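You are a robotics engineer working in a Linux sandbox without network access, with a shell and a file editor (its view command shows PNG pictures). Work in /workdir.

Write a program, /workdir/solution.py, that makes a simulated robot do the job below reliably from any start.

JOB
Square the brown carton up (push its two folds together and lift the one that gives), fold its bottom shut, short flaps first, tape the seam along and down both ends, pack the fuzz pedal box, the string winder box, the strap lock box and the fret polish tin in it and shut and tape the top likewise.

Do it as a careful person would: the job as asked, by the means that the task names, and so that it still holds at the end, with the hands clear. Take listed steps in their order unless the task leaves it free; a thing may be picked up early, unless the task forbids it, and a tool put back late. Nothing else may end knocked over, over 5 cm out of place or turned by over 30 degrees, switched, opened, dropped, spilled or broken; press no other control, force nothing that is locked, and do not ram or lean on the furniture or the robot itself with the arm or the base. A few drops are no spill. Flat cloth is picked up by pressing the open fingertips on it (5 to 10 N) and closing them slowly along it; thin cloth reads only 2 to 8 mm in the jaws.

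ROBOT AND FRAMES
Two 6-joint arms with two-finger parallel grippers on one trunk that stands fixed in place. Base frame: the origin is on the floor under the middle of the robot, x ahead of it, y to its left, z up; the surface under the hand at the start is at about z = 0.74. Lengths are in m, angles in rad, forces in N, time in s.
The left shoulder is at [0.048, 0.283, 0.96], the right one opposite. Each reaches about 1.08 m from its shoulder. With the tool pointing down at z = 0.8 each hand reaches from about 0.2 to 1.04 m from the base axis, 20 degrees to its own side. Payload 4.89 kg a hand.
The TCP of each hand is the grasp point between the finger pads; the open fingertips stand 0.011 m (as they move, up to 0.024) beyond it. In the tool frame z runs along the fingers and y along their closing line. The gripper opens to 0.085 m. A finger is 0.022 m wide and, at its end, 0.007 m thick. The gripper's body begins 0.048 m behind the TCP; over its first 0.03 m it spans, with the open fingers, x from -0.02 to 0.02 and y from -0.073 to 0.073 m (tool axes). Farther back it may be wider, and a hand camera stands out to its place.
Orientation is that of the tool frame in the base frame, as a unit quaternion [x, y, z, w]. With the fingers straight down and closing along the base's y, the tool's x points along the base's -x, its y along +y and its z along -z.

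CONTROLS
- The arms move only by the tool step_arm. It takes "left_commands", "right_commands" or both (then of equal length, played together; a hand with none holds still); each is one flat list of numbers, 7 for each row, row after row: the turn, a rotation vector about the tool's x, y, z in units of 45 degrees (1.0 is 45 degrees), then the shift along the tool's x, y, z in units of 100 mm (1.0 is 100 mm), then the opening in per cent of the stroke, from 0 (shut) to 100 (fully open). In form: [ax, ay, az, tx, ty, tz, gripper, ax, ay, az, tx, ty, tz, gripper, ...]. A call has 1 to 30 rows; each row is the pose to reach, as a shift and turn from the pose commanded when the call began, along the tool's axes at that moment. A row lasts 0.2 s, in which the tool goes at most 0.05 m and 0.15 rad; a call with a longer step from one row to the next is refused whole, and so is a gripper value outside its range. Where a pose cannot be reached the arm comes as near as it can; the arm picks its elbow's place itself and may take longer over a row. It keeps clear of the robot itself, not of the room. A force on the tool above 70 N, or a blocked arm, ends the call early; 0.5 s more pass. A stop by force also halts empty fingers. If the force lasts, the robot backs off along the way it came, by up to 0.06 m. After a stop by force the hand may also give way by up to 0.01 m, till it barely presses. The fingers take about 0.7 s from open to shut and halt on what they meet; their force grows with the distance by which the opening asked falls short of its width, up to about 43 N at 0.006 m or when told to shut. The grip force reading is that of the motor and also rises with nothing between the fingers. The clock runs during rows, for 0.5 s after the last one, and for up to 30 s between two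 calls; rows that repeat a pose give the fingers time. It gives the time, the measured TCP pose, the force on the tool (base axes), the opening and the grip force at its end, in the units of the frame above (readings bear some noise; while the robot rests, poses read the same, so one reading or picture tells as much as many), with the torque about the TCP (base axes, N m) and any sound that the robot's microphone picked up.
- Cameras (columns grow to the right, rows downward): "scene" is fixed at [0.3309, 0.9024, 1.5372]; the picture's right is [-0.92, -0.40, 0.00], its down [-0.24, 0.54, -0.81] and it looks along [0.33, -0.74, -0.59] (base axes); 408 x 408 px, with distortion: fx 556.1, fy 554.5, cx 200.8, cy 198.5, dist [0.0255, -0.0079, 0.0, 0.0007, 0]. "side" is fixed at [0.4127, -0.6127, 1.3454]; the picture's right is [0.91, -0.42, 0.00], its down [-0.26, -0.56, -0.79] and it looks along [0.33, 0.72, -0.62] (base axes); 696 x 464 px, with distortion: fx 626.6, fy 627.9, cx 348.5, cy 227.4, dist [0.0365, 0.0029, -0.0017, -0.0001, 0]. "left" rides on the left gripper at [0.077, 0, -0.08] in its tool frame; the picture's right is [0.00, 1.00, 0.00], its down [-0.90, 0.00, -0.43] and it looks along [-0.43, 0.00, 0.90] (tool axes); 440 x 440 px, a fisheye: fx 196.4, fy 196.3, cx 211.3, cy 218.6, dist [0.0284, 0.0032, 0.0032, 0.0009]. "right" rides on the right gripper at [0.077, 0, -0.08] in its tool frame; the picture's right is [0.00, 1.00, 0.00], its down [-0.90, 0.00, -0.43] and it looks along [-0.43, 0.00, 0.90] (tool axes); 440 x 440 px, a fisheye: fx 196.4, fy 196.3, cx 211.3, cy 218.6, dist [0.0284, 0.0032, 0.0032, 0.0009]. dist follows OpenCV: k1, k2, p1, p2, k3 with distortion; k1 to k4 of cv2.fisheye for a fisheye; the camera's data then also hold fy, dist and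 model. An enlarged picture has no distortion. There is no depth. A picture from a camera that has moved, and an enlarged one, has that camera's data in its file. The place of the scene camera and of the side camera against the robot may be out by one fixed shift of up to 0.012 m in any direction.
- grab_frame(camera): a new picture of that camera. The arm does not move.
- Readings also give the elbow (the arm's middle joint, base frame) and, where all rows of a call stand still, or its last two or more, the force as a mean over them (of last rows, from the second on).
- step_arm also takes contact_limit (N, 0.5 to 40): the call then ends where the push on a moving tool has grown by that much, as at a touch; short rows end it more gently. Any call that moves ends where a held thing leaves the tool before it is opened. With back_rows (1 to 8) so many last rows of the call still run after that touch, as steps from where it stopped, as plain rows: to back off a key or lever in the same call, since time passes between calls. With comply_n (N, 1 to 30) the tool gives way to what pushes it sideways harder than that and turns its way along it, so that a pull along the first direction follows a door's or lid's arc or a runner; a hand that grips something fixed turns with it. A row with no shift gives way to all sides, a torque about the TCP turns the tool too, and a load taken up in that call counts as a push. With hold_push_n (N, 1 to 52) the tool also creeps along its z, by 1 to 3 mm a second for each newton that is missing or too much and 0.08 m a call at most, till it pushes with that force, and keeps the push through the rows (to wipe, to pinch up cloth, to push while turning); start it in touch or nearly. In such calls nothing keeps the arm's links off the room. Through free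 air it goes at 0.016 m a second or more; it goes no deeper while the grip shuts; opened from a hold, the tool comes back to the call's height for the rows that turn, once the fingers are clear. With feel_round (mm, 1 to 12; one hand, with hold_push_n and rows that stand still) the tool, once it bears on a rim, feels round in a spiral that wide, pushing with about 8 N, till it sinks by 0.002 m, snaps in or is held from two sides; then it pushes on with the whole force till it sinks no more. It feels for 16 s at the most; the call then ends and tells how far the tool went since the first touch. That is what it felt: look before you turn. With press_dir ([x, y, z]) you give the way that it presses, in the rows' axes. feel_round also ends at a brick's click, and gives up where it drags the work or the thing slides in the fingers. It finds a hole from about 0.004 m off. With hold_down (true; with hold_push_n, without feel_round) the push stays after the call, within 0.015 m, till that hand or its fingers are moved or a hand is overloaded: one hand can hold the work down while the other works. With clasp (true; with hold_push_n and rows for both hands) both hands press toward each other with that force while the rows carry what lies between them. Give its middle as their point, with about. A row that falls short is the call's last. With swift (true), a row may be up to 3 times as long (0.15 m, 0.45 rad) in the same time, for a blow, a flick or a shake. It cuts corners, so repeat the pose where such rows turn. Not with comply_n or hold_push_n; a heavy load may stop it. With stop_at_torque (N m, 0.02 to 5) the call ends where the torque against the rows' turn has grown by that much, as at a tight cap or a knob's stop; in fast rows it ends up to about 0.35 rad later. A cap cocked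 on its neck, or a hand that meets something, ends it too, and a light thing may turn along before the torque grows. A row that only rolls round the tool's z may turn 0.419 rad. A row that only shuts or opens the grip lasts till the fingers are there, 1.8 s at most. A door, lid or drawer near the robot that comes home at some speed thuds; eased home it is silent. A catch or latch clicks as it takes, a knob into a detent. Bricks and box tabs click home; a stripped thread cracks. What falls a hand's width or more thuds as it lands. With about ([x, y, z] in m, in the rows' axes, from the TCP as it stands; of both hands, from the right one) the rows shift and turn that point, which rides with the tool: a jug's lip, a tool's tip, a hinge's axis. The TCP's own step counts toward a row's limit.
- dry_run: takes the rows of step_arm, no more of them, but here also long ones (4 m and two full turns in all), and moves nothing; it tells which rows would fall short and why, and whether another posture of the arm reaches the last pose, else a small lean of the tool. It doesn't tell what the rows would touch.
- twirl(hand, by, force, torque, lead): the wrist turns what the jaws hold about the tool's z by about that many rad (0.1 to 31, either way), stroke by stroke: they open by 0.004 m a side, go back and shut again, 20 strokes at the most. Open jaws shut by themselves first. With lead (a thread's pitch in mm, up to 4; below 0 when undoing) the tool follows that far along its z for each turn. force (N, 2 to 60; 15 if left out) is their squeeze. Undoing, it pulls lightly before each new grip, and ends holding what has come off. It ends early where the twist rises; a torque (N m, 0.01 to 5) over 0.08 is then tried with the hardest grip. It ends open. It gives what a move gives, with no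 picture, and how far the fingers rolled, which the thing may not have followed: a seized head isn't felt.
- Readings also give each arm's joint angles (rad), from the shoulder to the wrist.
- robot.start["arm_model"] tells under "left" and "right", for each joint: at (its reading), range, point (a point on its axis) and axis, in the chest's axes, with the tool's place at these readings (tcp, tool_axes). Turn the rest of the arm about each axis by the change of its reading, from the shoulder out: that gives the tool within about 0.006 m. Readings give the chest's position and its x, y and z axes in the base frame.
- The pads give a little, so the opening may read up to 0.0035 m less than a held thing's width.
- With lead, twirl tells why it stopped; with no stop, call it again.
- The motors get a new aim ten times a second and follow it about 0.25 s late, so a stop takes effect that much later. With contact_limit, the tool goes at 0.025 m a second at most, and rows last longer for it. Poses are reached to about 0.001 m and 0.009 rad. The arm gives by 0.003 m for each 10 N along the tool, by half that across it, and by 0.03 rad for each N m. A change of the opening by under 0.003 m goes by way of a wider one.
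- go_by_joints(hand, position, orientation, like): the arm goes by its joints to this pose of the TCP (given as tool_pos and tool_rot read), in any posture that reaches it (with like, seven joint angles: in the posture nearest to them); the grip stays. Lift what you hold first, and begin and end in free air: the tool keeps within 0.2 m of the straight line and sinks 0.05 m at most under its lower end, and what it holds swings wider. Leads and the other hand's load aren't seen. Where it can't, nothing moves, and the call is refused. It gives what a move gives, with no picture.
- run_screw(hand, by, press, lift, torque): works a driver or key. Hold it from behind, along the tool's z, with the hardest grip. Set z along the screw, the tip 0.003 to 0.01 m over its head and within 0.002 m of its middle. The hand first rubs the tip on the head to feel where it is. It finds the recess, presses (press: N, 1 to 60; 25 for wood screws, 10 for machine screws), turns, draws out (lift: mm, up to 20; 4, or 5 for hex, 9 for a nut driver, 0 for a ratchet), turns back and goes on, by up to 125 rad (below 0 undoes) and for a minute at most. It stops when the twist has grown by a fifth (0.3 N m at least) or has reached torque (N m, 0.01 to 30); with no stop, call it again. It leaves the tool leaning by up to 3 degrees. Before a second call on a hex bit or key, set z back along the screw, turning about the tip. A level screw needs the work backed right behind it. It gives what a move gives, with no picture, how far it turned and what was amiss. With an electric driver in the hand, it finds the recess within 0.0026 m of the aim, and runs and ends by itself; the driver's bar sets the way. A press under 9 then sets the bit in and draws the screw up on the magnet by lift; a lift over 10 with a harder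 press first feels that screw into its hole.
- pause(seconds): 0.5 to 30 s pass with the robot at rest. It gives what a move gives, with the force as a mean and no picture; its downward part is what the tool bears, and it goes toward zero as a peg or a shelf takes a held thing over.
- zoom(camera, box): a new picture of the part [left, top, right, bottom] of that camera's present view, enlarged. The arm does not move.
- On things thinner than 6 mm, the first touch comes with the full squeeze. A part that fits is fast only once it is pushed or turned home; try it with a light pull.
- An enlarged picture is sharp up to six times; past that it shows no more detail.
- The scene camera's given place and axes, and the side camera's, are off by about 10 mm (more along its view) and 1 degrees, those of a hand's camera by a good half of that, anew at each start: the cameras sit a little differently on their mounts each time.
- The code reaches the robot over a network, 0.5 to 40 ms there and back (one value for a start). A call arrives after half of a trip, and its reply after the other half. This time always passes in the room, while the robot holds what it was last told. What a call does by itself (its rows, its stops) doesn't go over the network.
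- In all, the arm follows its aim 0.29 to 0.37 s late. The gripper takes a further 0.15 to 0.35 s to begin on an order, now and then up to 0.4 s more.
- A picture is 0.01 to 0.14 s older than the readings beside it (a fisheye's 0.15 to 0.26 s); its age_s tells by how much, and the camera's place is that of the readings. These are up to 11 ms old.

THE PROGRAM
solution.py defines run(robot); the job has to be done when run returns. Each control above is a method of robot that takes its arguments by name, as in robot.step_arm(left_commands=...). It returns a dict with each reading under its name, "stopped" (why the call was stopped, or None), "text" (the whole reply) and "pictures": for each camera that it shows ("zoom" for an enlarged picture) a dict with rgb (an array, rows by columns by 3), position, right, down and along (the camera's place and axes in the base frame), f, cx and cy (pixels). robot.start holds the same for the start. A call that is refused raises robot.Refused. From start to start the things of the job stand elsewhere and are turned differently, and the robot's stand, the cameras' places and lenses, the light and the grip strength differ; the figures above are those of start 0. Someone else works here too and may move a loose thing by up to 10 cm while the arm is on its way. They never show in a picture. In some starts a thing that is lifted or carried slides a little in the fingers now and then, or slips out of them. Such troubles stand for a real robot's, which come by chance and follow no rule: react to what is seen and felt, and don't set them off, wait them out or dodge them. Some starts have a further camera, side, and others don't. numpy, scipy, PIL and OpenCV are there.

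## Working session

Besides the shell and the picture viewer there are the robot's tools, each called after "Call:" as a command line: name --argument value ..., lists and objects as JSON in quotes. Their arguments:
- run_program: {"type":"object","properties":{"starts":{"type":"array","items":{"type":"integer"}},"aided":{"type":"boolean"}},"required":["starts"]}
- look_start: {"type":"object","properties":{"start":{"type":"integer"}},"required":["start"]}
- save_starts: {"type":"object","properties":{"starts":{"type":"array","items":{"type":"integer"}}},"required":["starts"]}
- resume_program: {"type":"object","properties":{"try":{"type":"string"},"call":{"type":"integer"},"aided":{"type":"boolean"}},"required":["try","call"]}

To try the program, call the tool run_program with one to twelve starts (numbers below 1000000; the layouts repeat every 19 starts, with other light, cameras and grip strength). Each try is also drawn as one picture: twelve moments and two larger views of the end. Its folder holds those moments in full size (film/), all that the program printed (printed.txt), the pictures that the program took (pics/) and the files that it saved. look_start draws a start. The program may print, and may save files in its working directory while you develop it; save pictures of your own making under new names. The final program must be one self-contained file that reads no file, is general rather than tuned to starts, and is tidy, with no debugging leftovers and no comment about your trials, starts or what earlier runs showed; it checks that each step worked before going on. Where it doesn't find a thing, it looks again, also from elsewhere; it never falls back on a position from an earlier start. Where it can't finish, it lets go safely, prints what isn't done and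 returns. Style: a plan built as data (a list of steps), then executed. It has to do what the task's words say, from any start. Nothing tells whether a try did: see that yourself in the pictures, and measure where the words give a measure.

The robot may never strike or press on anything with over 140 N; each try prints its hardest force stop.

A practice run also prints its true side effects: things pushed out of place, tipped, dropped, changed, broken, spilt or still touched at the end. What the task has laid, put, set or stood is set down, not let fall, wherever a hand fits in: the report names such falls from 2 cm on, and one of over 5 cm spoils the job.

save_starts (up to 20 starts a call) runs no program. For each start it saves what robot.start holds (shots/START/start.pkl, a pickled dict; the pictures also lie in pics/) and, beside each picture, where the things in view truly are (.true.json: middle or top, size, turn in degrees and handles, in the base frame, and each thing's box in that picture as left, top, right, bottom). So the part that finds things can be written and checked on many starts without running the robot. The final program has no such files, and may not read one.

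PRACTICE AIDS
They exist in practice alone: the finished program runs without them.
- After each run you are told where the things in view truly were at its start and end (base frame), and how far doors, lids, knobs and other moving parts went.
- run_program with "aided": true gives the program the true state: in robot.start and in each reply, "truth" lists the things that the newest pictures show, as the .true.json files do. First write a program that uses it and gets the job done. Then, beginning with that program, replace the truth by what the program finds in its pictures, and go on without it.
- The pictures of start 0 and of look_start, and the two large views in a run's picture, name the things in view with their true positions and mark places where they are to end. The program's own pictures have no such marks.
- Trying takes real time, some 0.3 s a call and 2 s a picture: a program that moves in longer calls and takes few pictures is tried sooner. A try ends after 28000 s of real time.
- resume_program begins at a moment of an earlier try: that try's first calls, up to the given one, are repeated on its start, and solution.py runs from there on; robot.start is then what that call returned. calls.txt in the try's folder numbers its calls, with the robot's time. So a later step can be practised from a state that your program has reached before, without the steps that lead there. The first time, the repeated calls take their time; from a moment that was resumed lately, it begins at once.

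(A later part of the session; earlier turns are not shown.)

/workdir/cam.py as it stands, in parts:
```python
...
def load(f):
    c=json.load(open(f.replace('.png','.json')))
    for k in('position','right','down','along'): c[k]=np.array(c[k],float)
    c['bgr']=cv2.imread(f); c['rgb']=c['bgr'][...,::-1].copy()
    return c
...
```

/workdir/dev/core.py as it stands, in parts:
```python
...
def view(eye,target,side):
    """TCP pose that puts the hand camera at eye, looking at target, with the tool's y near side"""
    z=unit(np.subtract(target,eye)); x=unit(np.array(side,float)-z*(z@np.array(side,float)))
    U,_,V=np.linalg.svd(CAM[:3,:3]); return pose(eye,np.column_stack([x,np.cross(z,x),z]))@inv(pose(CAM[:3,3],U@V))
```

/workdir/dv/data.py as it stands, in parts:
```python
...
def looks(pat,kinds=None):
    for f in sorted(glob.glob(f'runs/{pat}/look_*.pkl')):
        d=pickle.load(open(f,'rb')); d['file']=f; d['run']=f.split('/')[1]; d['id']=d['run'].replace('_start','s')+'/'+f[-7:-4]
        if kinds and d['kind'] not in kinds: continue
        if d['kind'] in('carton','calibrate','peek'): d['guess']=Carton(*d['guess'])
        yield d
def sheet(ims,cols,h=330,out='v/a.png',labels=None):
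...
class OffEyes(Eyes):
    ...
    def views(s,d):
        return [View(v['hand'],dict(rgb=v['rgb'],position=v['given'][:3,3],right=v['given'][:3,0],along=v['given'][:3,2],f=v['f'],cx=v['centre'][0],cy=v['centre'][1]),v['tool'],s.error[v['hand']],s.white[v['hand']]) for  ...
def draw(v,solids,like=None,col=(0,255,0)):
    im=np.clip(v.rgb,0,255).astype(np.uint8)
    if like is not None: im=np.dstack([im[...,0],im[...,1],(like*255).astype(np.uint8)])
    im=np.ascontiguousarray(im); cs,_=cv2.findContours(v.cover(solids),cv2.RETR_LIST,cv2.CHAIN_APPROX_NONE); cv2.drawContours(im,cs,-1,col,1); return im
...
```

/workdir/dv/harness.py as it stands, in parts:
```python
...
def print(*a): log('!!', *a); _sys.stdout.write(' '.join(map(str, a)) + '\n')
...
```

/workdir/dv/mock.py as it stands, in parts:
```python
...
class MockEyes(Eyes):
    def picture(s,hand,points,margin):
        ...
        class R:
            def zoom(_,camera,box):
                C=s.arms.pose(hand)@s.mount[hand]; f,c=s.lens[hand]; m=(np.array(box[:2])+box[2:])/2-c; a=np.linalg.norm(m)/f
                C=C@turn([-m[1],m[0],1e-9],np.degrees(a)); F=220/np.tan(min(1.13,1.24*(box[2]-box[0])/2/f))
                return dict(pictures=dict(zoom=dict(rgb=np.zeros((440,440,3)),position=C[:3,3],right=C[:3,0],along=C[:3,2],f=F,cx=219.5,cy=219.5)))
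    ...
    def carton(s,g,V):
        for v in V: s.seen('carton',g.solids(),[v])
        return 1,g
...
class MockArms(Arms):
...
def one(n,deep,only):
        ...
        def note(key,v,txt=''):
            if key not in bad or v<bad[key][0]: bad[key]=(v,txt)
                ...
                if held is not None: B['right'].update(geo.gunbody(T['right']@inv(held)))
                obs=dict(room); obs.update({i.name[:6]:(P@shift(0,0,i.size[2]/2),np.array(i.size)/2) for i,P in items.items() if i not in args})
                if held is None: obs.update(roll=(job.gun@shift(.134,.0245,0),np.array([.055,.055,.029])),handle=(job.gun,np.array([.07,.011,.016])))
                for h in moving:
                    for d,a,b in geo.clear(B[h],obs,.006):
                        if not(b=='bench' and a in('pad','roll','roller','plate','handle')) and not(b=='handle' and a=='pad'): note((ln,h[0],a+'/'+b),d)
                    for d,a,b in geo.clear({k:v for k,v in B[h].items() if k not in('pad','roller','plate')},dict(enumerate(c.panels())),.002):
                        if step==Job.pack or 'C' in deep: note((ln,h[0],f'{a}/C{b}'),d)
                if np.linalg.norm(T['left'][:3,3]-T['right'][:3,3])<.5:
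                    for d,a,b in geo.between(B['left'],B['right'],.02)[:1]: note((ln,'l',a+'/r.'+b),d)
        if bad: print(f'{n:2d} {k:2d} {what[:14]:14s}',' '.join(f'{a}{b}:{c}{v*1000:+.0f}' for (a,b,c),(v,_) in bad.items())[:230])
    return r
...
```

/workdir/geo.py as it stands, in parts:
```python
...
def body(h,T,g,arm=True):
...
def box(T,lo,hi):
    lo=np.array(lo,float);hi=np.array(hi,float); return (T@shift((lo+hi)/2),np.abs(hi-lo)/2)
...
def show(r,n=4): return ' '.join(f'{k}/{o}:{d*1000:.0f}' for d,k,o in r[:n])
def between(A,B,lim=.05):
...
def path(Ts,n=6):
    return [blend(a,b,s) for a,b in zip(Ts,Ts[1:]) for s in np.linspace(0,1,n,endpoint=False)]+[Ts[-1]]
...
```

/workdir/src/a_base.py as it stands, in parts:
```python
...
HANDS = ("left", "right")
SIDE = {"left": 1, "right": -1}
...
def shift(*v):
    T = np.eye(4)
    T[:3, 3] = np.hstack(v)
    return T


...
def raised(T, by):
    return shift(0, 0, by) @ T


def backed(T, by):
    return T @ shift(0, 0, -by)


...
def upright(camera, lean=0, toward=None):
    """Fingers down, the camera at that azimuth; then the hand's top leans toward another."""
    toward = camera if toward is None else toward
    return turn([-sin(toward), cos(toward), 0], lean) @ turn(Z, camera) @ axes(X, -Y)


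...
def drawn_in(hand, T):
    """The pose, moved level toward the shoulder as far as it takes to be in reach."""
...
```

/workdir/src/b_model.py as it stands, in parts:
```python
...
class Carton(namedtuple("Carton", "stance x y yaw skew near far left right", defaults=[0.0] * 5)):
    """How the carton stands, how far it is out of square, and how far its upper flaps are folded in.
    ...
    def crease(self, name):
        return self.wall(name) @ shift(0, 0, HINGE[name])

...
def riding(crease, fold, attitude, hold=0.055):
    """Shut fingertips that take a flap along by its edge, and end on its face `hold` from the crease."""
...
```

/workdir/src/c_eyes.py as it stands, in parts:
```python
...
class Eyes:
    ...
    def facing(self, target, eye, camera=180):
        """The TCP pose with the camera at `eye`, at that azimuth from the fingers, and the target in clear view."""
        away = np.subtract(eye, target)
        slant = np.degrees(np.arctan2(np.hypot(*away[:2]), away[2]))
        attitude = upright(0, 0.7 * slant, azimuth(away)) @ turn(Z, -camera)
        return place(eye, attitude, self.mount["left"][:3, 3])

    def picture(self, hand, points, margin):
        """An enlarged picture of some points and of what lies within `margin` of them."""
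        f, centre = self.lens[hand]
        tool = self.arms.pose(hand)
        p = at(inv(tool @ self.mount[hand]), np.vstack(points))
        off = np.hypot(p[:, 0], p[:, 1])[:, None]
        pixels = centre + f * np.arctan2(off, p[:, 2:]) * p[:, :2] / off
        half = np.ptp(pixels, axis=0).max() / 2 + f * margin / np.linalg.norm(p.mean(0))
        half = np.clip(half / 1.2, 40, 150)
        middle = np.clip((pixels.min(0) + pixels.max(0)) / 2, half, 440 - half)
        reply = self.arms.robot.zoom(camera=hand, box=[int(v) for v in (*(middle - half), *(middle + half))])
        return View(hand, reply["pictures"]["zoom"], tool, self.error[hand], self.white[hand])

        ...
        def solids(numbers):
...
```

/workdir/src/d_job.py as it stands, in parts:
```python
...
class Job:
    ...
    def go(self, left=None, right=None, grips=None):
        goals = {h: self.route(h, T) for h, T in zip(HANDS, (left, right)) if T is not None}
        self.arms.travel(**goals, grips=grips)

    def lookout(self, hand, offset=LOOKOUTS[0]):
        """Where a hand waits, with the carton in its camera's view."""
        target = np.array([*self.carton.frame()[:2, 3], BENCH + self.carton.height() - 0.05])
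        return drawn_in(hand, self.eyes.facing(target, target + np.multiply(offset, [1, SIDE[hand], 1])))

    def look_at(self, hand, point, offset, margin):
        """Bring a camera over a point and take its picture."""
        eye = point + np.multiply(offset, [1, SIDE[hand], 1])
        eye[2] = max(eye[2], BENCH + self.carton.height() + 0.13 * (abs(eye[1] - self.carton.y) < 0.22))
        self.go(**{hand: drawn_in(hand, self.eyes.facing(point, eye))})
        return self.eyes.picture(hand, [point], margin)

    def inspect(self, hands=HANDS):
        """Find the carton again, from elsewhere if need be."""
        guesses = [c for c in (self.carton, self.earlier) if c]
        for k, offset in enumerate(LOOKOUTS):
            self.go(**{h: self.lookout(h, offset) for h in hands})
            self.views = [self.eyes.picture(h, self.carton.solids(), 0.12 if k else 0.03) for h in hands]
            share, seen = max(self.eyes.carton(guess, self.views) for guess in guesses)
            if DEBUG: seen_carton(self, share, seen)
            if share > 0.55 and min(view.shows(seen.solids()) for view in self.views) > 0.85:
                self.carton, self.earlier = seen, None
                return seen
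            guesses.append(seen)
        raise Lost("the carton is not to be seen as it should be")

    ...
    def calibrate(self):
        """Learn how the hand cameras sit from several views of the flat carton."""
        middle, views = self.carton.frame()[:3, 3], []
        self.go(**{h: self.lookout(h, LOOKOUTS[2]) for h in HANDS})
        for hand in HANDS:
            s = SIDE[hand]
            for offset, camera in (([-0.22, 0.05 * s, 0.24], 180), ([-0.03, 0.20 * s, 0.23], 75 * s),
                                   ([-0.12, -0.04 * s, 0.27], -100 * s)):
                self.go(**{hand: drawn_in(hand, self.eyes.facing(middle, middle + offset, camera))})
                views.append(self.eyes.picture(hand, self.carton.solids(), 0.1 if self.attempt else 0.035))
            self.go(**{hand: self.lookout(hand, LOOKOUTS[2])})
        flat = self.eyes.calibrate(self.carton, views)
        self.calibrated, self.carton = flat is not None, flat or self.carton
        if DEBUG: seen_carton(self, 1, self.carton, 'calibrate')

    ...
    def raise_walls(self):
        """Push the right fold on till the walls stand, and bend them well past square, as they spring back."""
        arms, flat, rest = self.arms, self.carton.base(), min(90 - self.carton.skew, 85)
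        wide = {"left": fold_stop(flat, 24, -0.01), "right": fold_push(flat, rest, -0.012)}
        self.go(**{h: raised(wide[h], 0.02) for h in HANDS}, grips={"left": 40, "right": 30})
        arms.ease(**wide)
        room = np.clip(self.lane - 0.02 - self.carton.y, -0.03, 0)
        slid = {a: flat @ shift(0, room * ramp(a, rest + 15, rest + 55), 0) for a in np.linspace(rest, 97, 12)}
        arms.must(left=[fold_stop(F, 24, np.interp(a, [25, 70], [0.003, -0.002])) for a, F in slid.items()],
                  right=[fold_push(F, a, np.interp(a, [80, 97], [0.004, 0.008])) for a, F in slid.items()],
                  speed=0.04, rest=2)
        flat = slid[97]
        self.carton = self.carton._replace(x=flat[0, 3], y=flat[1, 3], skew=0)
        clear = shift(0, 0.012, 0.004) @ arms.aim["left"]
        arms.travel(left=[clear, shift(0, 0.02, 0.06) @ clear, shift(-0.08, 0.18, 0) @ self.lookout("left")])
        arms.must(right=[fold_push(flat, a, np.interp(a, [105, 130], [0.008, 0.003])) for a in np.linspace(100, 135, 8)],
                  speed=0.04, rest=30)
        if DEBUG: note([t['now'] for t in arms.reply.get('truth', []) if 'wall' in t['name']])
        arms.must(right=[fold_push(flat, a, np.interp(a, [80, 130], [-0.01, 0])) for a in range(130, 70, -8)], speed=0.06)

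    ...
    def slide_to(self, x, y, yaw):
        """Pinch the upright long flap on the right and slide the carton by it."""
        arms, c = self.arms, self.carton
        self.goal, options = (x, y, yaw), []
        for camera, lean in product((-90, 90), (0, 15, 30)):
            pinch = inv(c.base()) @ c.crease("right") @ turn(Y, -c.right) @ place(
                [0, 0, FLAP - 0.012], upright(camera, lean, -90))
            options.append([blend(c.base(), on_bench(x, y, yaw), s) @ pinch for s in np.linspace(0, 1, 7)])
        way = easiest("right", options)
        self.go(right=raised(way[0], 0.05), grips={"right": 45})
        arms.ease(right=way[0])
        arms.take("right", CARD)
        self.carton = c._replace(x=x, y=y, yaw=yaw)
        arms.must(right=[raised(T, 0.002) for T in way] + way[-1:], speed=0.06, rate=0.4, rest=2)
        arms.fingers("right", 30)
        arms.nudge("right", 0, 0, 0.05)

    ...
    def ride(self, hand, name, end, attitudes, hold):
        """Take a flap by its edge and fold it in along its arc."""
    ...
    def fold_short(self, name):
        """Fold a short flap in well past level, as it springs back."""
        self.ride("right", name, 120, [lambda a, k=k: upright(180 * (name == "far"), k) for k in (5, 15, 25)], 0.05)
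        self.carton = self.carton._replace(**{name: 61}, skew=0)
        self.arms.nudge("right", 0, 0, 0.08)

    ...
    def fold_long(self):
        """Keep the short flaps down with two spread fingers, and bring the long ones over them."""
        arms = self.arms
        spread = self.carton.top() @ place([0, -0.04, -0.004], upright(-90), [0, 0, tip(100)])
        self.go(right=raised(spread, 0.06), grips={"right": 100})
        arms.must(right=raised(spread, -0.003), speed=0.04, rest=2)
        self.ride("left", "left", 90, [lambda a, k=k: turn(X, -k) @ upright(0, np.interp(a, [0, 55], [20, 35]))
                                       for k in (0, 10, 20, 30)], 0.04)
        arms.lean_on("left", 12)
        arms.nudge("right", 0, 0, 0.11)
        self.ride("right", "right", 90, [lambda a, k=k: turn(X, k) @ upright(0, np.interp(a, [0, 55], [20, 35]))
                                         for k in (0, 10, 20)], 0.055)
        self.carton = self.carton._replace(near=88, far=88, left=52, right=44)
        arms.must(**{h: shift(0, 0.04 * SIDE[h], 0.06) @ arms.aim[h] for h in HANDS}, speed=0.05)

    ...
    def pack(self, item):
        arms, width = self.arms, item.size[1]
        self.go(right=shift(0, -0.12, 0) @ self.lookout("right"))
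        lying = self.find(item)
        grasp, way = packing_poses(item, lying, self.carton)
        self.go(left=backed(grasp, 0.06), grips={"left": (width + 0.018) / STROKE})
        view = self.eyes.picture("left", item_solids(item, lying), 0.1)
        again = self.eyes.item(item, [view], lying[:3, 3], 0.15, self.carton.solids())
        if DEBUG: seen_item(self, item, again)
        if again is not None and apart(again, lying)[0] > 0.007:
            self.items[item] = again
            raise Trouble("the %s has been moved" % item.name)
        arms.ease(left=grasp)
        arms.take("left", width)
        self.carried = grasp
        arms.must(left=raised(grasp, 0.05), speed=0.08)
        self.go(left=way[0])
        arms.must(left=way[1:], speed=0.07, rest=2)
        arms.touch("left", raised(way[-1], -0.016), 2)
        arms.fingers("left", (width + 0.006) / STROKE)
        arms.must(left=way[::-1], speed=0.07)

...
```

View /workdir/v/a.png

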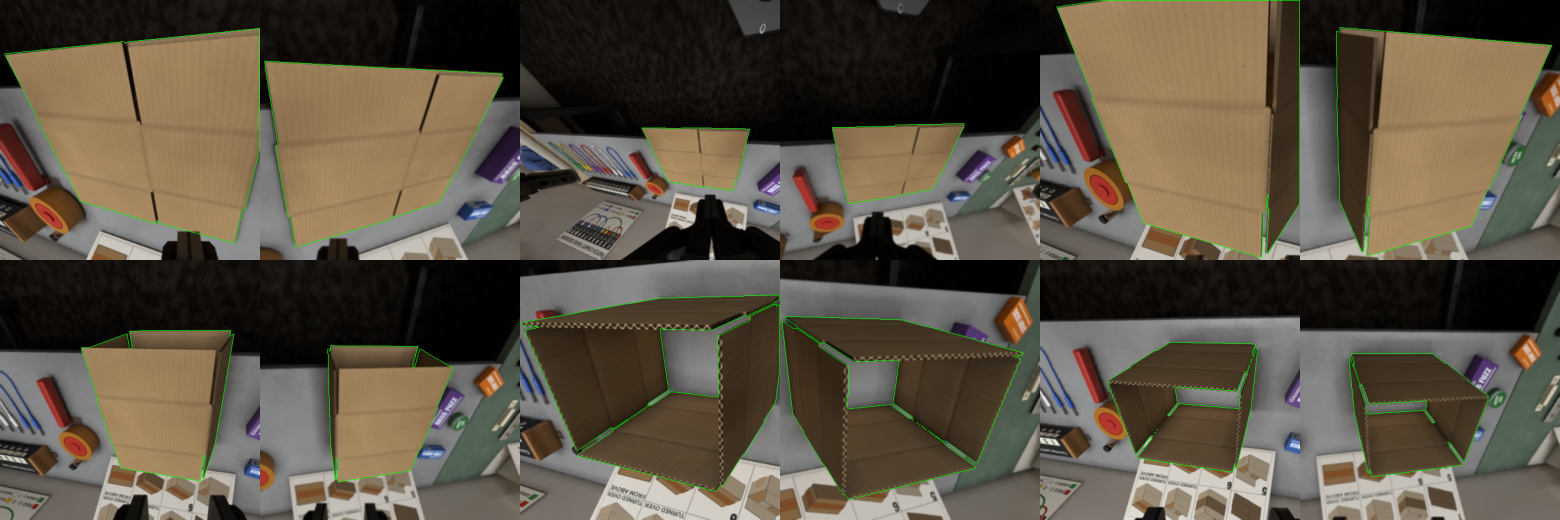

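```bash
cd /workdir && python3 - <<'E'
s=open('src/c_eyes.py').read()
s=s.replace("""        half = np.ptp(pixels, axis=0).max() / 2 + f * margin / np.linalg.norm(p.mean(0))
        half = np.clip(half / 1.2, 40, 150)
""","""        half = np.clip(np.ptp(pixels, axis=0).max() / 2 + f * np.arctan(margin / np.linalg.norm(p.mean(0))), 40, 150)
""")
open('src/c_eyes.py','w').write(s)
s=open('src/d_job.py').read()
s=s.replace("""    def look_at(self, hand, point""","""    def aside(self, hand):
        \"\"\"Where a hand waits while the other works on the carton.\"\"\"
        return shift(-0.03, 0.15 * SIDE[hand], 0) @ self.lookout(hand)

    def look_at(self, hand, point""")
s=s.replace("Where a hand waits, with the carton in its camera's view.","Where a hand has the carton in its camera's view.")
s=s.replace("""        self.go(**{hand: drawn_in(hand, self.eyes.facing(point, eye))})
        return""","""        self.go(**{h: drawn_in(h, self.eyes.facing(point, eye)) if h == hand else self.aside(h) for h in HANDS})
        return""")
s=s.replace("shift(-0.08, 0.18, 0) @ self.lookout(\"left\")","self.aside(\"left\")")
s=s.replace("self.go(right=raised(way[0], 0.05), grips={\"right\": 45})","self.go(self.aside(\"left\"), raised(way[0], 0.05), grips={\"right\": 45})")
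s=s.replace("""        self.ride("right", name, 120,""","""        self.go(left=self.aside("left"))
        self.ride("right", name, 120,""")
s=s.replace("""        self.go(right=shift(0, -0.12, 0) @ self.lookout("right"))
""","")
s=s.replace("self.go(right=raised(spread, 0.06), grips={\"right\": 100})","self.go(self.aside(\"left\"), raised(spread, 0.06), grips={\"right\": 100})")
s=s.replace("0.12 if k else 0.03) for h in hands]","0.1 if k else 0.025) for h in hands]")
s=s.replace("0.1 if self.attempt else 0.035","0.1 if self.attempt else 0.025")
open('src/d_job.py','w').write(s)
s=open('dv/mock.py').read()
s=s.replace("F=220/np.tan(min(1.13,1.24*(box[2]-box[0])/2/f))","F=220*2**.5/np.tan(2**.5*(box[2]-box[0])/2/f)")
s=s.replace("geo.between(B['left'],B['right'],.02)[:1]: note((ln,'l',a+'/r.'+b),d)","geo.between(B['left'],B['right'],.06)[:1]:\n                        if d<.01 or {a,b}&{'w1','w2','w3','knob','fore','body'}: note((ln,'l',a+'/r.'+b),d)")
s=s.replace("T['right'][:3,3])<.5:","T['right'][:3,3])<.7:")
open('dv/mock.py','w').write(s)
E
python3 - <<'E'
import sys; sys.path.insert(0,'/workdir')
import geo
for f in ('a_base','b_model','c_eyes','d_job'): exec(open(f'/workdir/src/{f}.py').read())
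import pickle
st=pickle.load(open('/workdir/runs/047_start4/state_08.pkl','rb'))
L=st['arms']['aim']['left']; c=Carton(*st['job']['carton'])
R=backed(riding(c.crease('near'),0,upright(0,5),.05),.02); R=shift(np.array([.609,-.105,1.054])-R[:3,3])@R
print(L[:3,3], geo.show(geo.between(geo.body('left',L,50),geo.body('right',R,0),.2),6))
E
(timeout 560 python3 dv/mock.py 0,13 D > /tmp/m1.txt 2>&1 &  timeout 560 python3 dv/mock.py 4,17 D > /tmp/m2.txt 2>&1; wait); cat /tmp/m1.txt /tmp/m2.txt | grep -vE 'link/C|link/handle'
```

```text
[ 0.5949 -0.012   1.2175] link/w3:5 link/body:14 pad/body:16 pad/w3:17 link/w2:20 body/w3:39
13 18 pack the strap 424l:pad/bits+5 425l:pad/green+4
13 19 pack the fret  425l:pad/green+6
calls 266 pics 58 time 925.4000000000007
17 18 pack the strap 425l:pad/green+4
17 19 pack the fret  429l:reach-5 430l:reach-1 431l:reach-0 432l:reach-5
calls 264 pics 58 time 916.0000000000007
```

```bash
cd /workdir && ./mk && grep -n "aside" src/d_job.py | cut -c1-150
```

```text
44:    def aside(self, hand):
52:        self.go(**{h: drawn_in(h, self.eyes.facing(point, eye)) if h == hand else self.aside(h) for h in HANDS})
183:        arms.travel(left=[clear, shift(0, 0.02, 0.06) @ clear, self.aside("left")])
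234:        self.go(self.aside("left"), raised(way[0], 0.05), grips={"right": 45})
269:        self.go(left=self.aside("left"))
283:        self.go(self.aside("left"), raised(spread, 0.06), grips={"right": 100})
```

Call:
run_program --starts '[14,13]' --aided true

```text
start 14: the program ran to its end; ended at 575 s after 191 calls; force stops 0; side effects: none; picture: runs/048_start14/film.png
truly, at the start (base frame, m): brown carton middle [0.848, -0.121, 0.742], turned -103.0 degrees; fuzz pedal box middle [0.797, 0.113, 0.761], turned 174.0 degrees; brown carton inside top [0.804, -0.111, 0.813], turned -103.0 degrees; string winder box middle [1.003, 0.124, 0.755], turned -149.0 degrees; strap lock box middle [0.796, 0.23, 0.753], turned -90.0 degrees; fret polish tin middle [0.888, 0.208, 0.755], turned -77.0 degrees; brown carton back bottom flap middle [0.732, -0.238, 0.751], turned to 0.0 degrees (shut 90.0, open 0.0); brown carton right bottom flap middle [0.729, -0.268, 0.744], turned to -0.0 degrees (shut 90.0, open 0.0); bridge saddle middle [0.64, 0.305, 0.749], turned -90.0 degrees; brown carton back wall middle [0.816, -0.258, 0.751], turned to 178.0 degrees (shut 90.0, open 0.0); bridge saddle middle [0.64, 0.36, 0.749], turned -90.0 degrees; brown carton right wall middle [0.809, -0.287, 0.744], turned to 2.0 degrees (shut 90.0, open 0.0); bridge saddle middle [0.64, 0.415, 0.749], turned -90.0 degrees; bass knob middle [0.696, 0.305, 0.749], turned -90.0 degrees; bridge thumb nut middle [0.696, 0.36, 0.75], turned -90.0 degrees; brown carton front bottom flap middle [0.764, -0.102, 0.742], turned to 0.0 degrees (shut 90.0, open 0.0)
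truly, at the end (base frame, m): brown carton middle [0.868, -0.247, 0.861], turned -6.0 degrees; fuzz pedal box middle [0.797, 0.113, 0.761], turned 174.0 degrees; brown carton inside top [0.876, -0.176, 0.906], turned -6.0 degrees; string winder box middle [1.003, 0.124, 0.755], turned -149.0 degrees; strap lock box middle [0.796, 0.23, 0.753], turned -90.0 degrees; fret polish tin middle [0.888, 0.208, 0.755], turned -77.0 degrees; brown carton front bottom flap middle [0.869, -0.242, 0.947], turned to 9.0 degrees (shut 90.0, open 0.0); brown carton back bottom flap middle [0.888, -0.134, 0.934], turned to 52.6 degrees (shut 90.0, open 0.0); brown carton left bottom flap middle [0.814, -0.171, 0.91], turned to 87.3 degrees (shut 90.0, open 0.0); brown carton right bottom flap middle [0.946, -0.182, 0.909], turned to 88.7 degrees (shut 90.0, open 0.0); brown carton back wall middle [0.891, -0.106, 0.861], turned to 92.7 degrees (shut 90.0, open 0.0); brown carton left wall middle [0.778, -0.165, 0.861], turned to 87.3 degrees (shut 90.0, open 0.0); brown carton right wall middle [0.981, -0.188, 0.861], turned to 87.3 degrees (shut 90.0, open 0.0); brown carton back top flap middle [0.891, -0.106, 0.775], turned to 0.7 degrees (shut 90.0, open 0.0); brown carton front top flap middle [0.869, -0.244, 0.775], turned to 4.9 degrees (shut 90.0, open 0.0); red tape gun middle [0.919, -0.465, 0.769], turned -2.0 degrees
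truly, parts that move: brown carton back bottom flap turns from 90 (shut) to 0 (open) degrees: 0 at the start, -1.5 to 90.4 on the way, 52.6 at the end; brown carton right bottom flap turns from 90 (shut) to 0 (open) degrees: -0 at the start, -0 to 113.5 on the way, 88.7 at the end; brown carton back wall turns from 90 (shut) to 0 (open) degrees: 178 at the start, 49.9 to 178 on the way, 92.7 at the end; brown carton right wall turns from 90 (shut) to 0 (open) degrees: 2 at the start, 2 to 130.1 on the way, 87.3 at the end; brown carton front bottom flap turns from 90 (shut) to 0 (open) degrees: 0 at the start, -1.6 to 19.2 on the way, 9 at the end; brown carton right top flap turns from 90 (shut) to 0 (open) degrees: -0 at the start, -0 to 1.3 on the way, 1.3 at the end; brown carton left wall turns from 90 (shut) to 0 (open) degrees: 2 at the start, 2 to 130.1 on the way, 87.3 at the end; brown carton left bottom flap turns from 90 (shut) to 0 (open) degrees: 0 at the start, -0.4 to 125.8 on the way, 87.3 at the end
tape the bottom: a move was cut short: out of reach
Stopped at 'tape the bottom': the carton is not to be seen as it should be.
Not done: tape the bottom; put the tape gun back after the bottom; tip the carton on its end; tip it on its bottom; slide it toward the things to pack; pack the fuzz pedal box; pack the string winder box; pack the strap lock box; pack the fret polish tin; turn the carton for taping its top; fold the far short flap of the top; fold the near short flap of the top; fold the long flaps of the top; take the tape gun for the top; tape the top; put the tape gun back after the top.

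start 13: the program ran to its end; ended at 905 s after 302 calls; force stops 0; side effects: none; picture: runs/048_start13/film.png
truly, at the start (base frame, m): brown carton middle [0.809, -0.157, 0.742], turned -81.0 degrees; fuzz pedal box middle [0.832, 0.07, 0.761], turned 17.0 degrees; brown carton inside top [0.765, -0.164, 0.813], turned -81.0 degrees; string winder box middle [0.984, 0.09, 0.755], turned 150.0 degrees; strap lock box middle [0.761, 0.194, 0.753], turned -20.0 degrees; fret polish tin middle [0.879, 0.17, 0.755], turned -38.0 degrees; bass knob middle [0.696, 0.255, 0.749], turned -90.0 degrees; bridge saddle middle [0.64, 0.255, 0.749], turned -90.0 degrees; bridge thumb nut middle [0.696, 0.31, 0.75], turned -90.0 degrees; bridge saddle middle [0.64, 0.31, 0.749], turned -90.0 degrees; bass knob middle [0.752, 0.31, 0.749], turned -90.0 degrees; bridge thumb nut middle [0.696, 0.365, 0.75], turned -90.0 degrees; bridge saddle middle [0.64, 0.365, 0.749], turned -90.0 degrees; bass knob middle [0.752, 0.365, 0.749], turned -90.0 degrees; bridge thumb nut middle [0.696, 0.42, 0.75], turned -90.0 degrees; bridge saddle middle [0.64, 0.42, 0.749], turned -90.0 degrees
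truly, at the end (base frame, m): brown carton middle [0.53, -0.14, 0.053], turned -172.0 degrees; fuzz pedal box middle [0.559, -0.028, 0.028], turned 6.0 degrees; brown carton inside top [0.521, -0.069, 0.008], turned -172.0 degrees; string winder box middle [0.984, 0.087, 0.755], turned 150.0 degrees; strap lock box middle [0.761, 0.194, 0.753], turned -20.0 degrees; fret polish tin middle [0.879, 0.17, 0.755], turned -38.0 degrees; carton leaflet middle [1.1, -0.2, 0.873], turned -90.0 degrees; red tape gun middle [0.936, -0.518, 0.769], turned 11.0 degrees; thumb rest middle [0.86, 0.335, 0.749], turned 0.0 degrees; bass knob middle [0.752, 0.31, 0.749], turned -90.0 degrees; bass knob middle [0.696, 0.255, 0.749], turned -90.0 degrees; blue patch plug middle [0.914, -0.663, 0.746], turned -90.0 degrees
truly, parts that move: brown carton back bottom flap turns from 90 (shut) to 0 (open) degrees: 0 at the start, -1.5 to 90.4 on the way, 89.9 at the end; brown carton right bottom flap turns from 90 (shut) to 0 (open) degrees: -0 at the start, -0 to 114.9 on the way, 89.7 at the end; brown carton back wall turns from 90 (shut) to 0 (open) degrees: 178 at the start, 48.7 to 178 on the way, 90.3 at the end; brown carton front bottom flap turns from 90 (shut) to 0 (open) degrees: 0 at the start, -1.1 to 90.3 on the way, 90 at the end; brown carton left bottom flap turns from 90 (shut) to 0 (open) degrees: 0 at the start, 0 to 113.7 on the way, 89.7 at the end; brown carton left top flap turns from 90 (shut) to 0 (open) degrees: 0 at the start, 0 to 0 on the way, 0 at the end; brown carton left wall turns from 90 (shut) to 0 (open) degrees: 2 at the start, 2 to 131.3 on the way, 89.7 at the end; brown carton right wall turns from 90 (shut) to 0 (open) degrees: 2 at the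 start, 2 to 131.3 on the way, 89.7 at the end
pack the string winder box: a move was cut short: out of reach
Stopped at 'pack the string winder box': a move was cut short: out of reach.
Not done: pack the string winder box; pack the strap lock box; pack the fret polish tin; turn the carton for taping its top; fold the far short flap of the top; fold the near short flap of the top; fold the long flaps of the top; take the tape gun for the top; tape the top; put the tape gun back after the top.
```

```bash
cd /workdir && sed -n '/== 8 /,$p' runs/048_start14/log.txt | cut -c1-240 | grep -vE '^\[[0-9]+\] (inspec|calibr)' | head -90
```

```text
== 8 fold the near short flap of the bottom (345 s)
[93] fold_s:269 l(797,165,1134) F(-0.1,0.1,-0.0) g51
[94] ride:263 r(751,-113,1019) F(0.1,0.1,0.0) g0
[95] ride:264 r(752,-112,1003) F(-0.4,-0.3,0.4) g0
    >> touch
[96] ride:265 r(805,-132,911) F(2.5,-0.3,2.6) g0
[97] ride:265 r(805,-132,911) F(1.0,-0.4,2.3) g0
[98] fold_s:272 r(803,-131,990) F(-0.3,-0.3,0.1) g0
   SEEN 0.80 flaps 838,-138 y-16.8 s2.4 f(61,61,-1,0)  err(-0.1,+0.5) y+0.9 s-0.3 true f(60,59,-1,-1) rms0.4 tilt90 
      fold near 60
== 9 fold the long flaps of the bottom (378 s)
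[102] fold_l:283 l(783,173,1132) F(0.3,-0.0,0.0) g51 r(825,-173,979) F(0.1,-0.1,-0.3) g85
[103] fold_l:284 r(826,-176,920) F(-0.2,0.6,3.3) g86
[104] ride:263 l(852,-51,1018) F(0.0,0.9,0.7) g0
[105] ride:263 l(852,-51,1018) F(-0.1,-0.1,-0.1) g0
[106] ride:264 l(856,-58,1005) F(-0.2,-0.4,0.9) g0
    >> touch
[107] ride:265 l(842,-101,944) F(1.7,-2.4,10.4) g0
[108] fold_l:287 l(842,-101,938) F(0.4,-1.0,9.8) g0
[109] fold_l:288 r(825,-176,1031) F(0.0,-0.3,-0.2) g85
[110] ride:263 r(809,-220,1023) F(0.1,0.3,0.0) g0
[111] ride:264 r(811,-216,1009) F(0.6,-0.4,0.9) g0
    >> touch
[112] ride:265 r(829,-157,942) F(0.1,1.4,3.8) g0
[113] fold_l:292 l(842,-61,991) F(0.4,0.0,-0.4) g0 r(829,-198,1001) F(-0.3,0.0,0.4) g0
   SEEN 0.63 flaps 834,-147 y-15.5 s2.1 f(88,88,52,48)  err(+0.1,+0.5) y+1.1 s+0.0 true f(86,89,53,9) rms0.6 tilt90 
      fold [60, 40]
== 10 take the tape gun for the bottom (457 s)
[118] take_g:305 l(780,164,1134) F(0.1,0.1,-0.2) g0 r(886,-493,990) F(0.1,0.1,0.1) g0
      spot 0.79 2
   SEEN gun (826,-477) y-2 err(-1.3,-0.0) +1.6
[120] take_g:313 r(805,-476,822) F(0.4,-0.2,-0.2) g68
[121] take_g:314 r(856,-479,769) F(0.4,0.1,-0.3) g68
[122] take_g:315 r(856,-479,770) F(0.0,-0.3,0.3) g22
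[123] take_g:316 r(856,-478,829) F(0.2,-0.1,-4.0) g22
      gun torque (-0.10,0.38,-0.03)
== 11 tape the bottom (482 s)
[124] tape:357 l(774,-129,1009) F(-0.1,0.1,0.0) g58
[125] tape:358 l(775,-131,939) F(0.5,0.9,7.1) g58
[126] tape:359 l(776,-130,912) F(2.6,1.8,12.7) g61
[127] tape:361 r(950,-183,1170) F(0.0,0.0,-4.5) g22
[128] tape:361 r(945,-181,1070) F(-0.1,-0.0,-4.3) g22
[129] tape:363 r(921,-172,1071) F(2.6,-0.1,-4.4) g22
    >> touch
      settle (-8.7,-0.0,-0.0)
[130] roll:338 r(917,-171,1070) F(4.8,-1.4,-3.9) g22
      roller (114.5,-0.3,-50.8)
[131] roll:338 r(911,-169,1107) F(3.8,-1.0,-4.4) g22
      roller (113.4,-0.2,-12.9)
[132] tape:369 r(882,-162,1131) F(0.6,-0.4,2.4) g22
[133] roll:338 r(881,-162,1131) F(0.7,-0.1,3.6) g22
      roller (90.6,0.4,12.1)
[134] roll:338 r(889,-163,1134) F(0.7,-0.2,3.8) g22
      roller (50.7,0.8,12.6)
[135] roll:338 r(859,-155,1131) F(0.4,-0.5,2.6) g22
      roller (0.3,-0.0,12.4)
      settle (0.0,0.0,0.4)
[136] tape:376 l(767,-130,921) F(-1.9,2.4,7.4) g76
    >> stopped in row 4 (left hand): the held thing left the tool; the commanded pose is now the measured one
[137] tape:376 l(766,-130,940) F(0.5,-0.7,-0.6) g56
    >> stopped in row 3 (left hand): the held thing left the tool; the commanded pose is now the measured one
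[138] tape:376 l(764,-131,970) F(-0.4,-0.6,0.3) g58
[139] tape:376 l(764,-131,971) F(0.1,-0.2,-0.1) g58
[140] tape:376 l(764,-131,970) F(-0.0,-0.1,-0.0) g58
[141] tape:377 l(849,-82,950) F(-0.2,-0.2,-0.1) g0
[142] tape:379 l(850,-81,939) F(-1.3,-0.8,-0.2) g0
[143] tape:380 l(849,-81,880) F(0.5,1.3,2.5) g0
[144] roll:338 r(774,-132,1134) F(1.3,-0.6,6.1) g22
      roller (-52.3,2.0,12.3)
[145] roll:338 r(676,-104,1125) F(0.8,-0.3,5.2) g22
      roller (-95.0,2.5,11.8)
[146] tape:383 r(567,-74,1050) F(-0.7,-0.5,-3.1) g22
[147] roll:338 r(588,-80,1053) F(-0.1,0.2,-4.0) g22
      roller (-97.5,1.9,-6.8)
[148] roll:338 r(622,-88,1006) F(-0.2,0.3,-4.1) g22
      roller (-63.2,2.1,-54.0)
[149] tape:390 r(640,-94,1023) F(-0.1,0.3,-4.1) g22
[150] tape:390 r(652,-97,1032) F(0.2,0.1,-4.2) g22
[151] tape:390 r(661,-101,1038) F(-0.4,0.4,-4.3) g22
[152] tape:390 r(670,-103,1043) F(-0.1,0.2,-4.3) g22
[153] tape:390 r(677,-105,1048) F(-0.1,0.4,-4.6) g22
[154] tape:390 r(686,-107,1052) F(-1.1,0.2,-3.0) g22
[155] tape:393 r(646,-96,1170) F(0.0,-0.3,-4.0) g22
[156] tape:394 l(849,-61,914) F(-0.4,-0.0,0.0) g0 r(647,-246,1169) F(-0.3,-0.4,-4.2) g22
   SEEN 0.54 flaps 885,-197 y-21.9 s-0.8 f(90,90,90,90)  err(+0.7,+3.2) y+0.4 s-0.1 true f(87,86,50,9) rms0.5 tilt90 
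   SEEN 0.61 flaps 885,-198 y-22.0 s-0.5 f(90,90,90,90)  err(+0.9,+2.5) y+0.4 s+0.2 true f(87,86,50,9) rms0.5 tilt90 
      taped .......######.............
[161] tape:357 l(830,-175,1007) F(0.1,-0.1,-0.2) g58
[162] tape:358 l(828,-175,939) F(1.8,0.5,7.1) g58
[163] tape:359 l(829,-173,919) F(3.8,0.7,16.3) g60
```

```bash
cd /workdir && sed -n '/== 13 /,$p' runs/048_start13/log.txt | cut -c1-260 | head -110
```

```text
== 13 tip the carton on its end (1140 s)
[221] tip_ov:211 l(868,-88,918) F(0.5,-0.6,-0.2) g51 r(798,-336,919) F(0.3,-0.3,0.0) g52
[222] tip_ov:211 l(868,-88,918) F(0.2,-0.0,0.1) g51 r(798,-336,919) F(-0.0,0.3,-0.1) g52
[223] tip_ov:212 l(868,-109,868) F(0.2,-0.3,-0.3) g51 r(794,-318,868) F(-0.3,0.1,-0.1) g52
[224] tip_ov:213 l(863,-125,868) F(3.4,9.1,-0.1) g51 r(802,-301,868) F(-3.7,-8.9,0.2) g52
[225] tip_ov:217 l(827,-128,874) F(1.4,10.7,-0.9) g52 r(822,-319,878) F(-0.3,-11.3,0.5) g52
[226] tip_ov:217 l(822,-129,857) F(-0.1,11.3,-0.5) g52 r(824,-320,860) F(-0.6,-11.5,-0.1) g52
[227] tip_ov:219 l(821,-128,846) F(0.9,10.9,1.6) g52 r(823,-320,848) F(-0.6,-10.5,2.1) g52
[228] tip_ov:220 l(820,-88,886) F(-0.4,-0.3,0.0) g51 r(823,-360,887) F(0.4,0.3,0.5) g52
[229] inspec:59 l(793,-62,1098) F(0.2,0.1,0.1) g51 r(793,-385,1098) F(-0.1,-0.1,0.1) g52
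   SEEN 0.82 end 819,-225 y-0.0 s-0.1 f(-0,1,-1,-1)  err(-0.1,-0.1) y-0.3 s+0.1 true f(-0,0,1,0) rms0.6 tilt90 
[232] inspec:59 l(718,-102,1182) F(-0.1,0.3,0.1) g51 r(718,-348,1181) F(-0.2,0.1,-0.1) g52
   SEEN 0.85 end 819,-225 y0.1 s-0.1 f(-1,0,1,1)  err(+0.1,-0.6) y-0.2 s+0.1 true f(-1,0,1,0) rms0.6 tilt90 
== 14 tip it on its bottom (1193 s)
[235] tip_ov:211 l(788,-94,900) F(-0.7,-0.5,0.0) g51 r(788,-358,901) F(-0.4,-0.5,0.6) g52
[236] tip_ov:211 l(788,-94,900) F(-0.3,-0.2,-0.1) g51 r(788,-358,901) F(-0.1,-0.1,-0.1) g52
[237] tip_ov:212 l(789,-116,850) F(-0.1,-0.2,0.0) g51 r(790,-336,849) F(0.1,0.2,-0.3) g52
[238] tip_ov:213 l(789,-132,850) F(-0.3,11.2,0.5) g51 r(790,-318,851) F(0.1,-11.2,-0.1) g52
[239] tip_ov:217 l(817,-128,842) F(-1.1,11.7,0.7) g52 r(819,-320,844) F(0.9,-12.0,-0.8) g52
[240] tip_ov:217 l(820,-128,826) F(-0.6,11.7,-0.4) g52 r(823,-320,830) F(-0.1,-11.5,0.1) g52
[241] tip_ov:219 l(822,-129,815) F(0.5,12.6,4.3) g51 r(822,-320,818) F(0.6,-13.2,1.9) g52
[242] tip_ov:220 l(818,-124,812) F(0.5,-0.4,-0.7) g50 r(822,-324,816) F(0.3,0.6,-1.6) g51
    >> stopped in row 3 (left hand): the held thing left the tool; the commanded pose is now the measured one
[243] tip_ov:220 l(820,-111,821) F(0.9,1.1,0.5) g50 r(821,-336,823) F(-0.3,0.0,0.0) g51
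[244] tip_ov:220 l(821,-88,854) F(-0.4,-0.1,-0.3) g50 r(821,-360,857) F(-0.2,-0.6,0.4) g51
[245] inspec:59 l(792,-64,1066) F(0.1,0.2,0.0) g50 r(791,-385,1064) F(0.2,-0.2,0.2) g51
   SEEN 0.76 bottom 819,-225 y-0.4 s-0.5 f(5,1,2,2)  err(+0.6,-0.4) y-0.1 s-0.2 true f(0,0,1,0) rms0.4 tilt90 
[248] inspec:59 l(720,-101,1149) F(0.1,-0.1,0.1) g50 r(718,-350,1148) F(-0.1,0.1,0.3) g51
   SEEN 0.88 bottom 818,-225 y-0.6 s-0.5 f(1,-0,2,1)  err(-0.5,-0.8) y-0.3 s-0.2 true f(0,0,1,0) rms0.4 tilt90 
[251] run:518 r(623,-272,942) F(0.2,-0.1,-0.2) g51
[253] run:518 r(792,-388,1064) F(0.0,-0.1,0.0) g51
== 15 slide it toward the things to pack (1261 s)
[254] slide_:234 l(759,88,1064) F(-0.2,-0.1,0.2) g50 r(818,-295,950) F(0.4,-0.2,-0.2) g38
[255] slide_:235 r(818,-296,903) F(0.1,-1.3,0.6) g38
[256] slide_:236 r(817,-296,903) F(-0.2,0.1,-0.0) g4
[257] slide_:238 r(759,-216,903) F(0.1,-0.3,0.7) g4
[258] slide_:239 r(759,-216,903) F(0.1,-0.1,0.2) g26
[259] slide_:240 r(758,-216,952) F(0.7,-0.2,0.1) g26
[260] inspec:59 l(732,16,1064) F(-0.1,-0.1,0.1) g50 r(734,-307,1066) F(-0.0,0.0,0.5) g26
   SEEN 0.87 bottom 760,-146 y-0.4 s-0.4 f(-0,0,2,3)  err(+0.1,-0.2) y-0.1 s-0.5 true f(0,0,1,1) rms0.4 tilt90 
[263] inspec:59 l(657,-20,1148) F(-0.2,0.1,0.2) g50 r(657,-268,1148) F(0.1,-0.1,0.0) g26
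   SEEN 0.83 bottom 759,-146 y-0.5 s-0.4 f(1,0,2,2)  err(-0.7,-0.2) y-0.3 s-0.6 true f(0,0,1,1) rms0.4 tilt90 
== 16 pack the fuzz pedal box (1301 s)
[266] find:405 l(833,86,944) F(-0.2,-0.1,-0.2) g50 r(703,-457,1065) F(-0.0,0.1,0.1) g26
      spot 0.50 1
   SEEN item fuzz p (832,71) y17 err(0.4,0.6) -0.0 z0.761 t0
[268] pack:417 l(808,63,842) F(0.5,-0.3,-0.5) g74
      spot 0.85 1
   SEEN item fuzz p (831,69) y17 err(-0.6,-0.6) -0.1 z0.761 t0
[270] pack:424 l(827,70,785) F(-0.5,-0.8,1.3) g74
[271] pack:425 l(827,70,785) F(0.1,-0.1,1.6) g55
[272] pack:427 l(828,70,834) F(-0.6,-0.4,-2.5) g55
[273] pack:428 l(795,-146,971) F(-0.2,-0.0,-1.8) g55
[274] pack:429 l(793,-125,808) F(0.1,0.1,-1.9) g55
[275] pack:430 l(793,-124,799) F(0.0,0.4,-1.2) g55
    >> touch
[276] pack:431 l(793,-124,799) F(0.0,0.1,-0.6) g60
[277] pack:432 l(792,-146,972) F(1.3,-0.5,-2.5) g61
[278] is_pac:437 l(742,-92,1012) F(-0.2,-0.1,-2.5) g61 r(703,-457,1064) F(-0.0,-0.2,-0.2) g26
      spot 0.39 1
   SEEN inside fuzz p (747,-110) y98 err(7.0,-18.2) -84.0 z0.978 t22
[280] inspec:59 l(734,16,1064) F(-0.2,-0.1,-2.5) g61
   SEEN 0.00 bottom 706,-201 y-3.6 s-0.4 f(1,0,2,2)  err(+5.2,-181.7) y-6.4 s-5.9 true f(90,0,-1,90) rms254.7 tilt1
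[282] inspec:59 l(660,-21,1150) F(-0.1,-0.2,-0.7) g61
    >> heard: thud
   SEEN 0.29 bottom 1191,-240 y-29.1 s-2.0 f(1,0,2,2)  err(+561.2,-79.3) y-17.1 s-0.0 true f(1,0,2,2) rms739.3 tilt9
[284] inspec:59 l(762,74,1170) F(-0.1,0.1,0.1) g61
   SEEN 0.68 bottom 1198,-191 y-25.1 s1.3 f(1,0,2,2)  err(+567.8,-34.9) y-16.3 s-0.0 true f(1,0,2,2) rms739.2 tilt9
== 17 pack the string winder box (1382 s)
[286] find:405 l(954,113,944) F(0.2,0.1,-0.1) g61 r(944,-512,1064) F(0.5,0.2,-0.0) g26
      spot 0.85 1
   SEEN item string (983,89) y-30 err(-0.6,-0.7) +0.4 z0.755 t0
[288] pack:417 l(954,105,828) F(0.1,-0.3,-0.1) g59
      spot 0.87 1
   SEEN item string (983,90) y-30 err(-1.0,0.3) -0.4 z0.755 t0
[290] pack:424 l(976,94,773) F(0.6,0.5,-0.7) g59
[291] pack:425 l(976,94,773) F(0.2,-0.2,0.1) g40
[292] pack:427 l(977,94,824) F(-0.6,-1.0,-0.4) g40
[293] pack:428 l(937,-46,974) F(-0.3,-0.5,-0.4) g40
    >> left hand out of reach, approached as far as the arm can: row 13 (row 13: joint 3 at its end (1 is at the shoulder); short by 0.009 m and 0.0 rad)
!! pack the string winder box: a move was cut short: out of reach
[294] let_go:78 l(937,-46,974) F(-0.1,0.0,-0.6) g40
[295] let_go:79 l(978,94,794) F(0.3,0.1,-0.7) g40
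[296] let_go:80 l(977,92,773) F(-0.3,0.2,0.1) g40
    >> touch
[297] let_go:81 l(977,92,773) F(-0.0,-0.0,0.2) g54
[298] let_go:82 l(962,99,810) F(0.4,-0.1,0.8) g54 r(933,-530,1099) F(-0.1,1.1,0.1) g26
[299] let_go:84 l(939,65,1065) F(-0.1,0.1,0.0) g54 r(974,-363,1063) F(0.2,-0.0,-0.0) g26
[300] is_pac:437 l(856,26,1014) F(0.4,0.3,-0.7) g54 r(943,-515,1067) F(-0.2,0.8,0.1) g26
    >> left hand out of reach, approached as far as the arm can: row 14 (row 14: joint 3 at its end (1 is at the shoulder); short by 0.014 m and 0.0 rad)
!! Stopped at 'pack the string winder box': a move was cut short: out of reach.
!! Not done: pack the string winder box; pack the strap lock box; pack the fret polish tin; turn the carton for taping its top; fold the far short flap of the top; fold the near short flap of the top; fold the long flaps of the top; take the tape gun for the t
[301] let_go:82 l(827,41,1052) F(-0.6,-0.1,0.3) g54 r(932,-531,1100) F(0.3,0.6,0.0) g26
[302] let_go:84 l(941,66,1064) F(0.1,-0.2,0.2) g54 r(971,-366,1067) F(-0.1,0.3,-0.1) g26
== end (1443 s)
```

```bash
cd /workdir && python3 - <<'E'
exec(open('/workdir/dv/data.py').read())
ims=[];lb=[]
for run,ids in(('048_start14',('101','117')),('048_start13',('279','281','283'))):
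    for d in looks(run):
        if d['file'][-7:-4] in ids or (run=='048_start14' and 114<int(d['file'][-7:-4])<118):
            e=OffEyes(d); V=e.views(d); print(d['id'],d['kind'])
            for v in V: ims.append(draw(v,Carton(*d['seen']).solids()) if d['kind']=='carton' and '14' in run else np.clip(v.rgb,0,255).astype(np.uint8)); lb.append(d['id'])
sheet(ims,4,380,labels=lb)
E
ls runs/048_start13/film | head -30; sed -n '/== 9 /,/== 10 /p' runs/048_start13/log.txt | cut -c1-200
```

```text
048s14/101 carton
048s14/117 carton
048s13/279 inside
048s13/281 carton
048s13/283 carton
00_0s.png
01_33s.png
02_68s.png
03_120s.png
04_161s.png
05_214s.png
06_274s.png
07_346s.png
08_435s.png
09_599s.png
10_751s.png
11_905s.png
== 9 fold the long flaps of the bottom (400 s)
[105] fold_l:283 l(790,92,1134) F(0.2,0.3,-0.1) g51 r(831,-257,981) F(-0.1,0.1,-0.2) g86
[106] fold_l:284 r(833,-258,919) F(0.2,0.7,3.6) g86
[107] ride:263 l(856,-132,1014) F(0.5,0.4,0.8) g0
[108] ride:263 l(856,-132,1014) F(0.0,0.1,-0.1) g0
[109] ride:264 l(861,-138,1004) F(0.7,-1.3,0.6) g0
    >> touch
[110] ride:265 l(847,-182,940) F(-0.3,-2.0,8.8) g0
[111] fold_l:287 l(847,-182,936) F(-0.3,-1.1,10.3) g0
[112] fold_l:288 r(833,-259,1029) F(-0.4,0.0,-0.8) g86
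[113] ride:263 r(815,-302,1021) F(0.2,0.2,0.1) g0
[114] ride:264 r(816,-296,1008) F(0.1,0.1,0.4) g0
    >> touch
[115] ride:265 r(835,-239,942) F(2.0,0.9,4.0) g0
[116] fold_l:292 l(848,-142,987) F(-0.7,-0.2,0.0) g0 r(834,-280,1000) F(-0.2,0.4,0.2) g0
[117] inspec:59 l(820,-58,1125) F(-0.1,0.4,-0.0) g0 r(819,-383,1133) F(-0.1,-0.2,0.1) g0
[118] inspec:59 l(820,-58,1125) F(0.2,-0.1,-0.1) g0 r(819,-383,1133) F(-0.1,-0.1,-0.1) g0
   SEEN 0.74 flaps 843,-225 y-19.2 s0.3 f(88,88,51,43)  err(+0.7,+0.2) y-0.5 s-0.1 true f(87,87,51,44) rms0.4 tilt90 
      fold [60, 60]
== 10 take the tape gun for the bottom (481 s)
```

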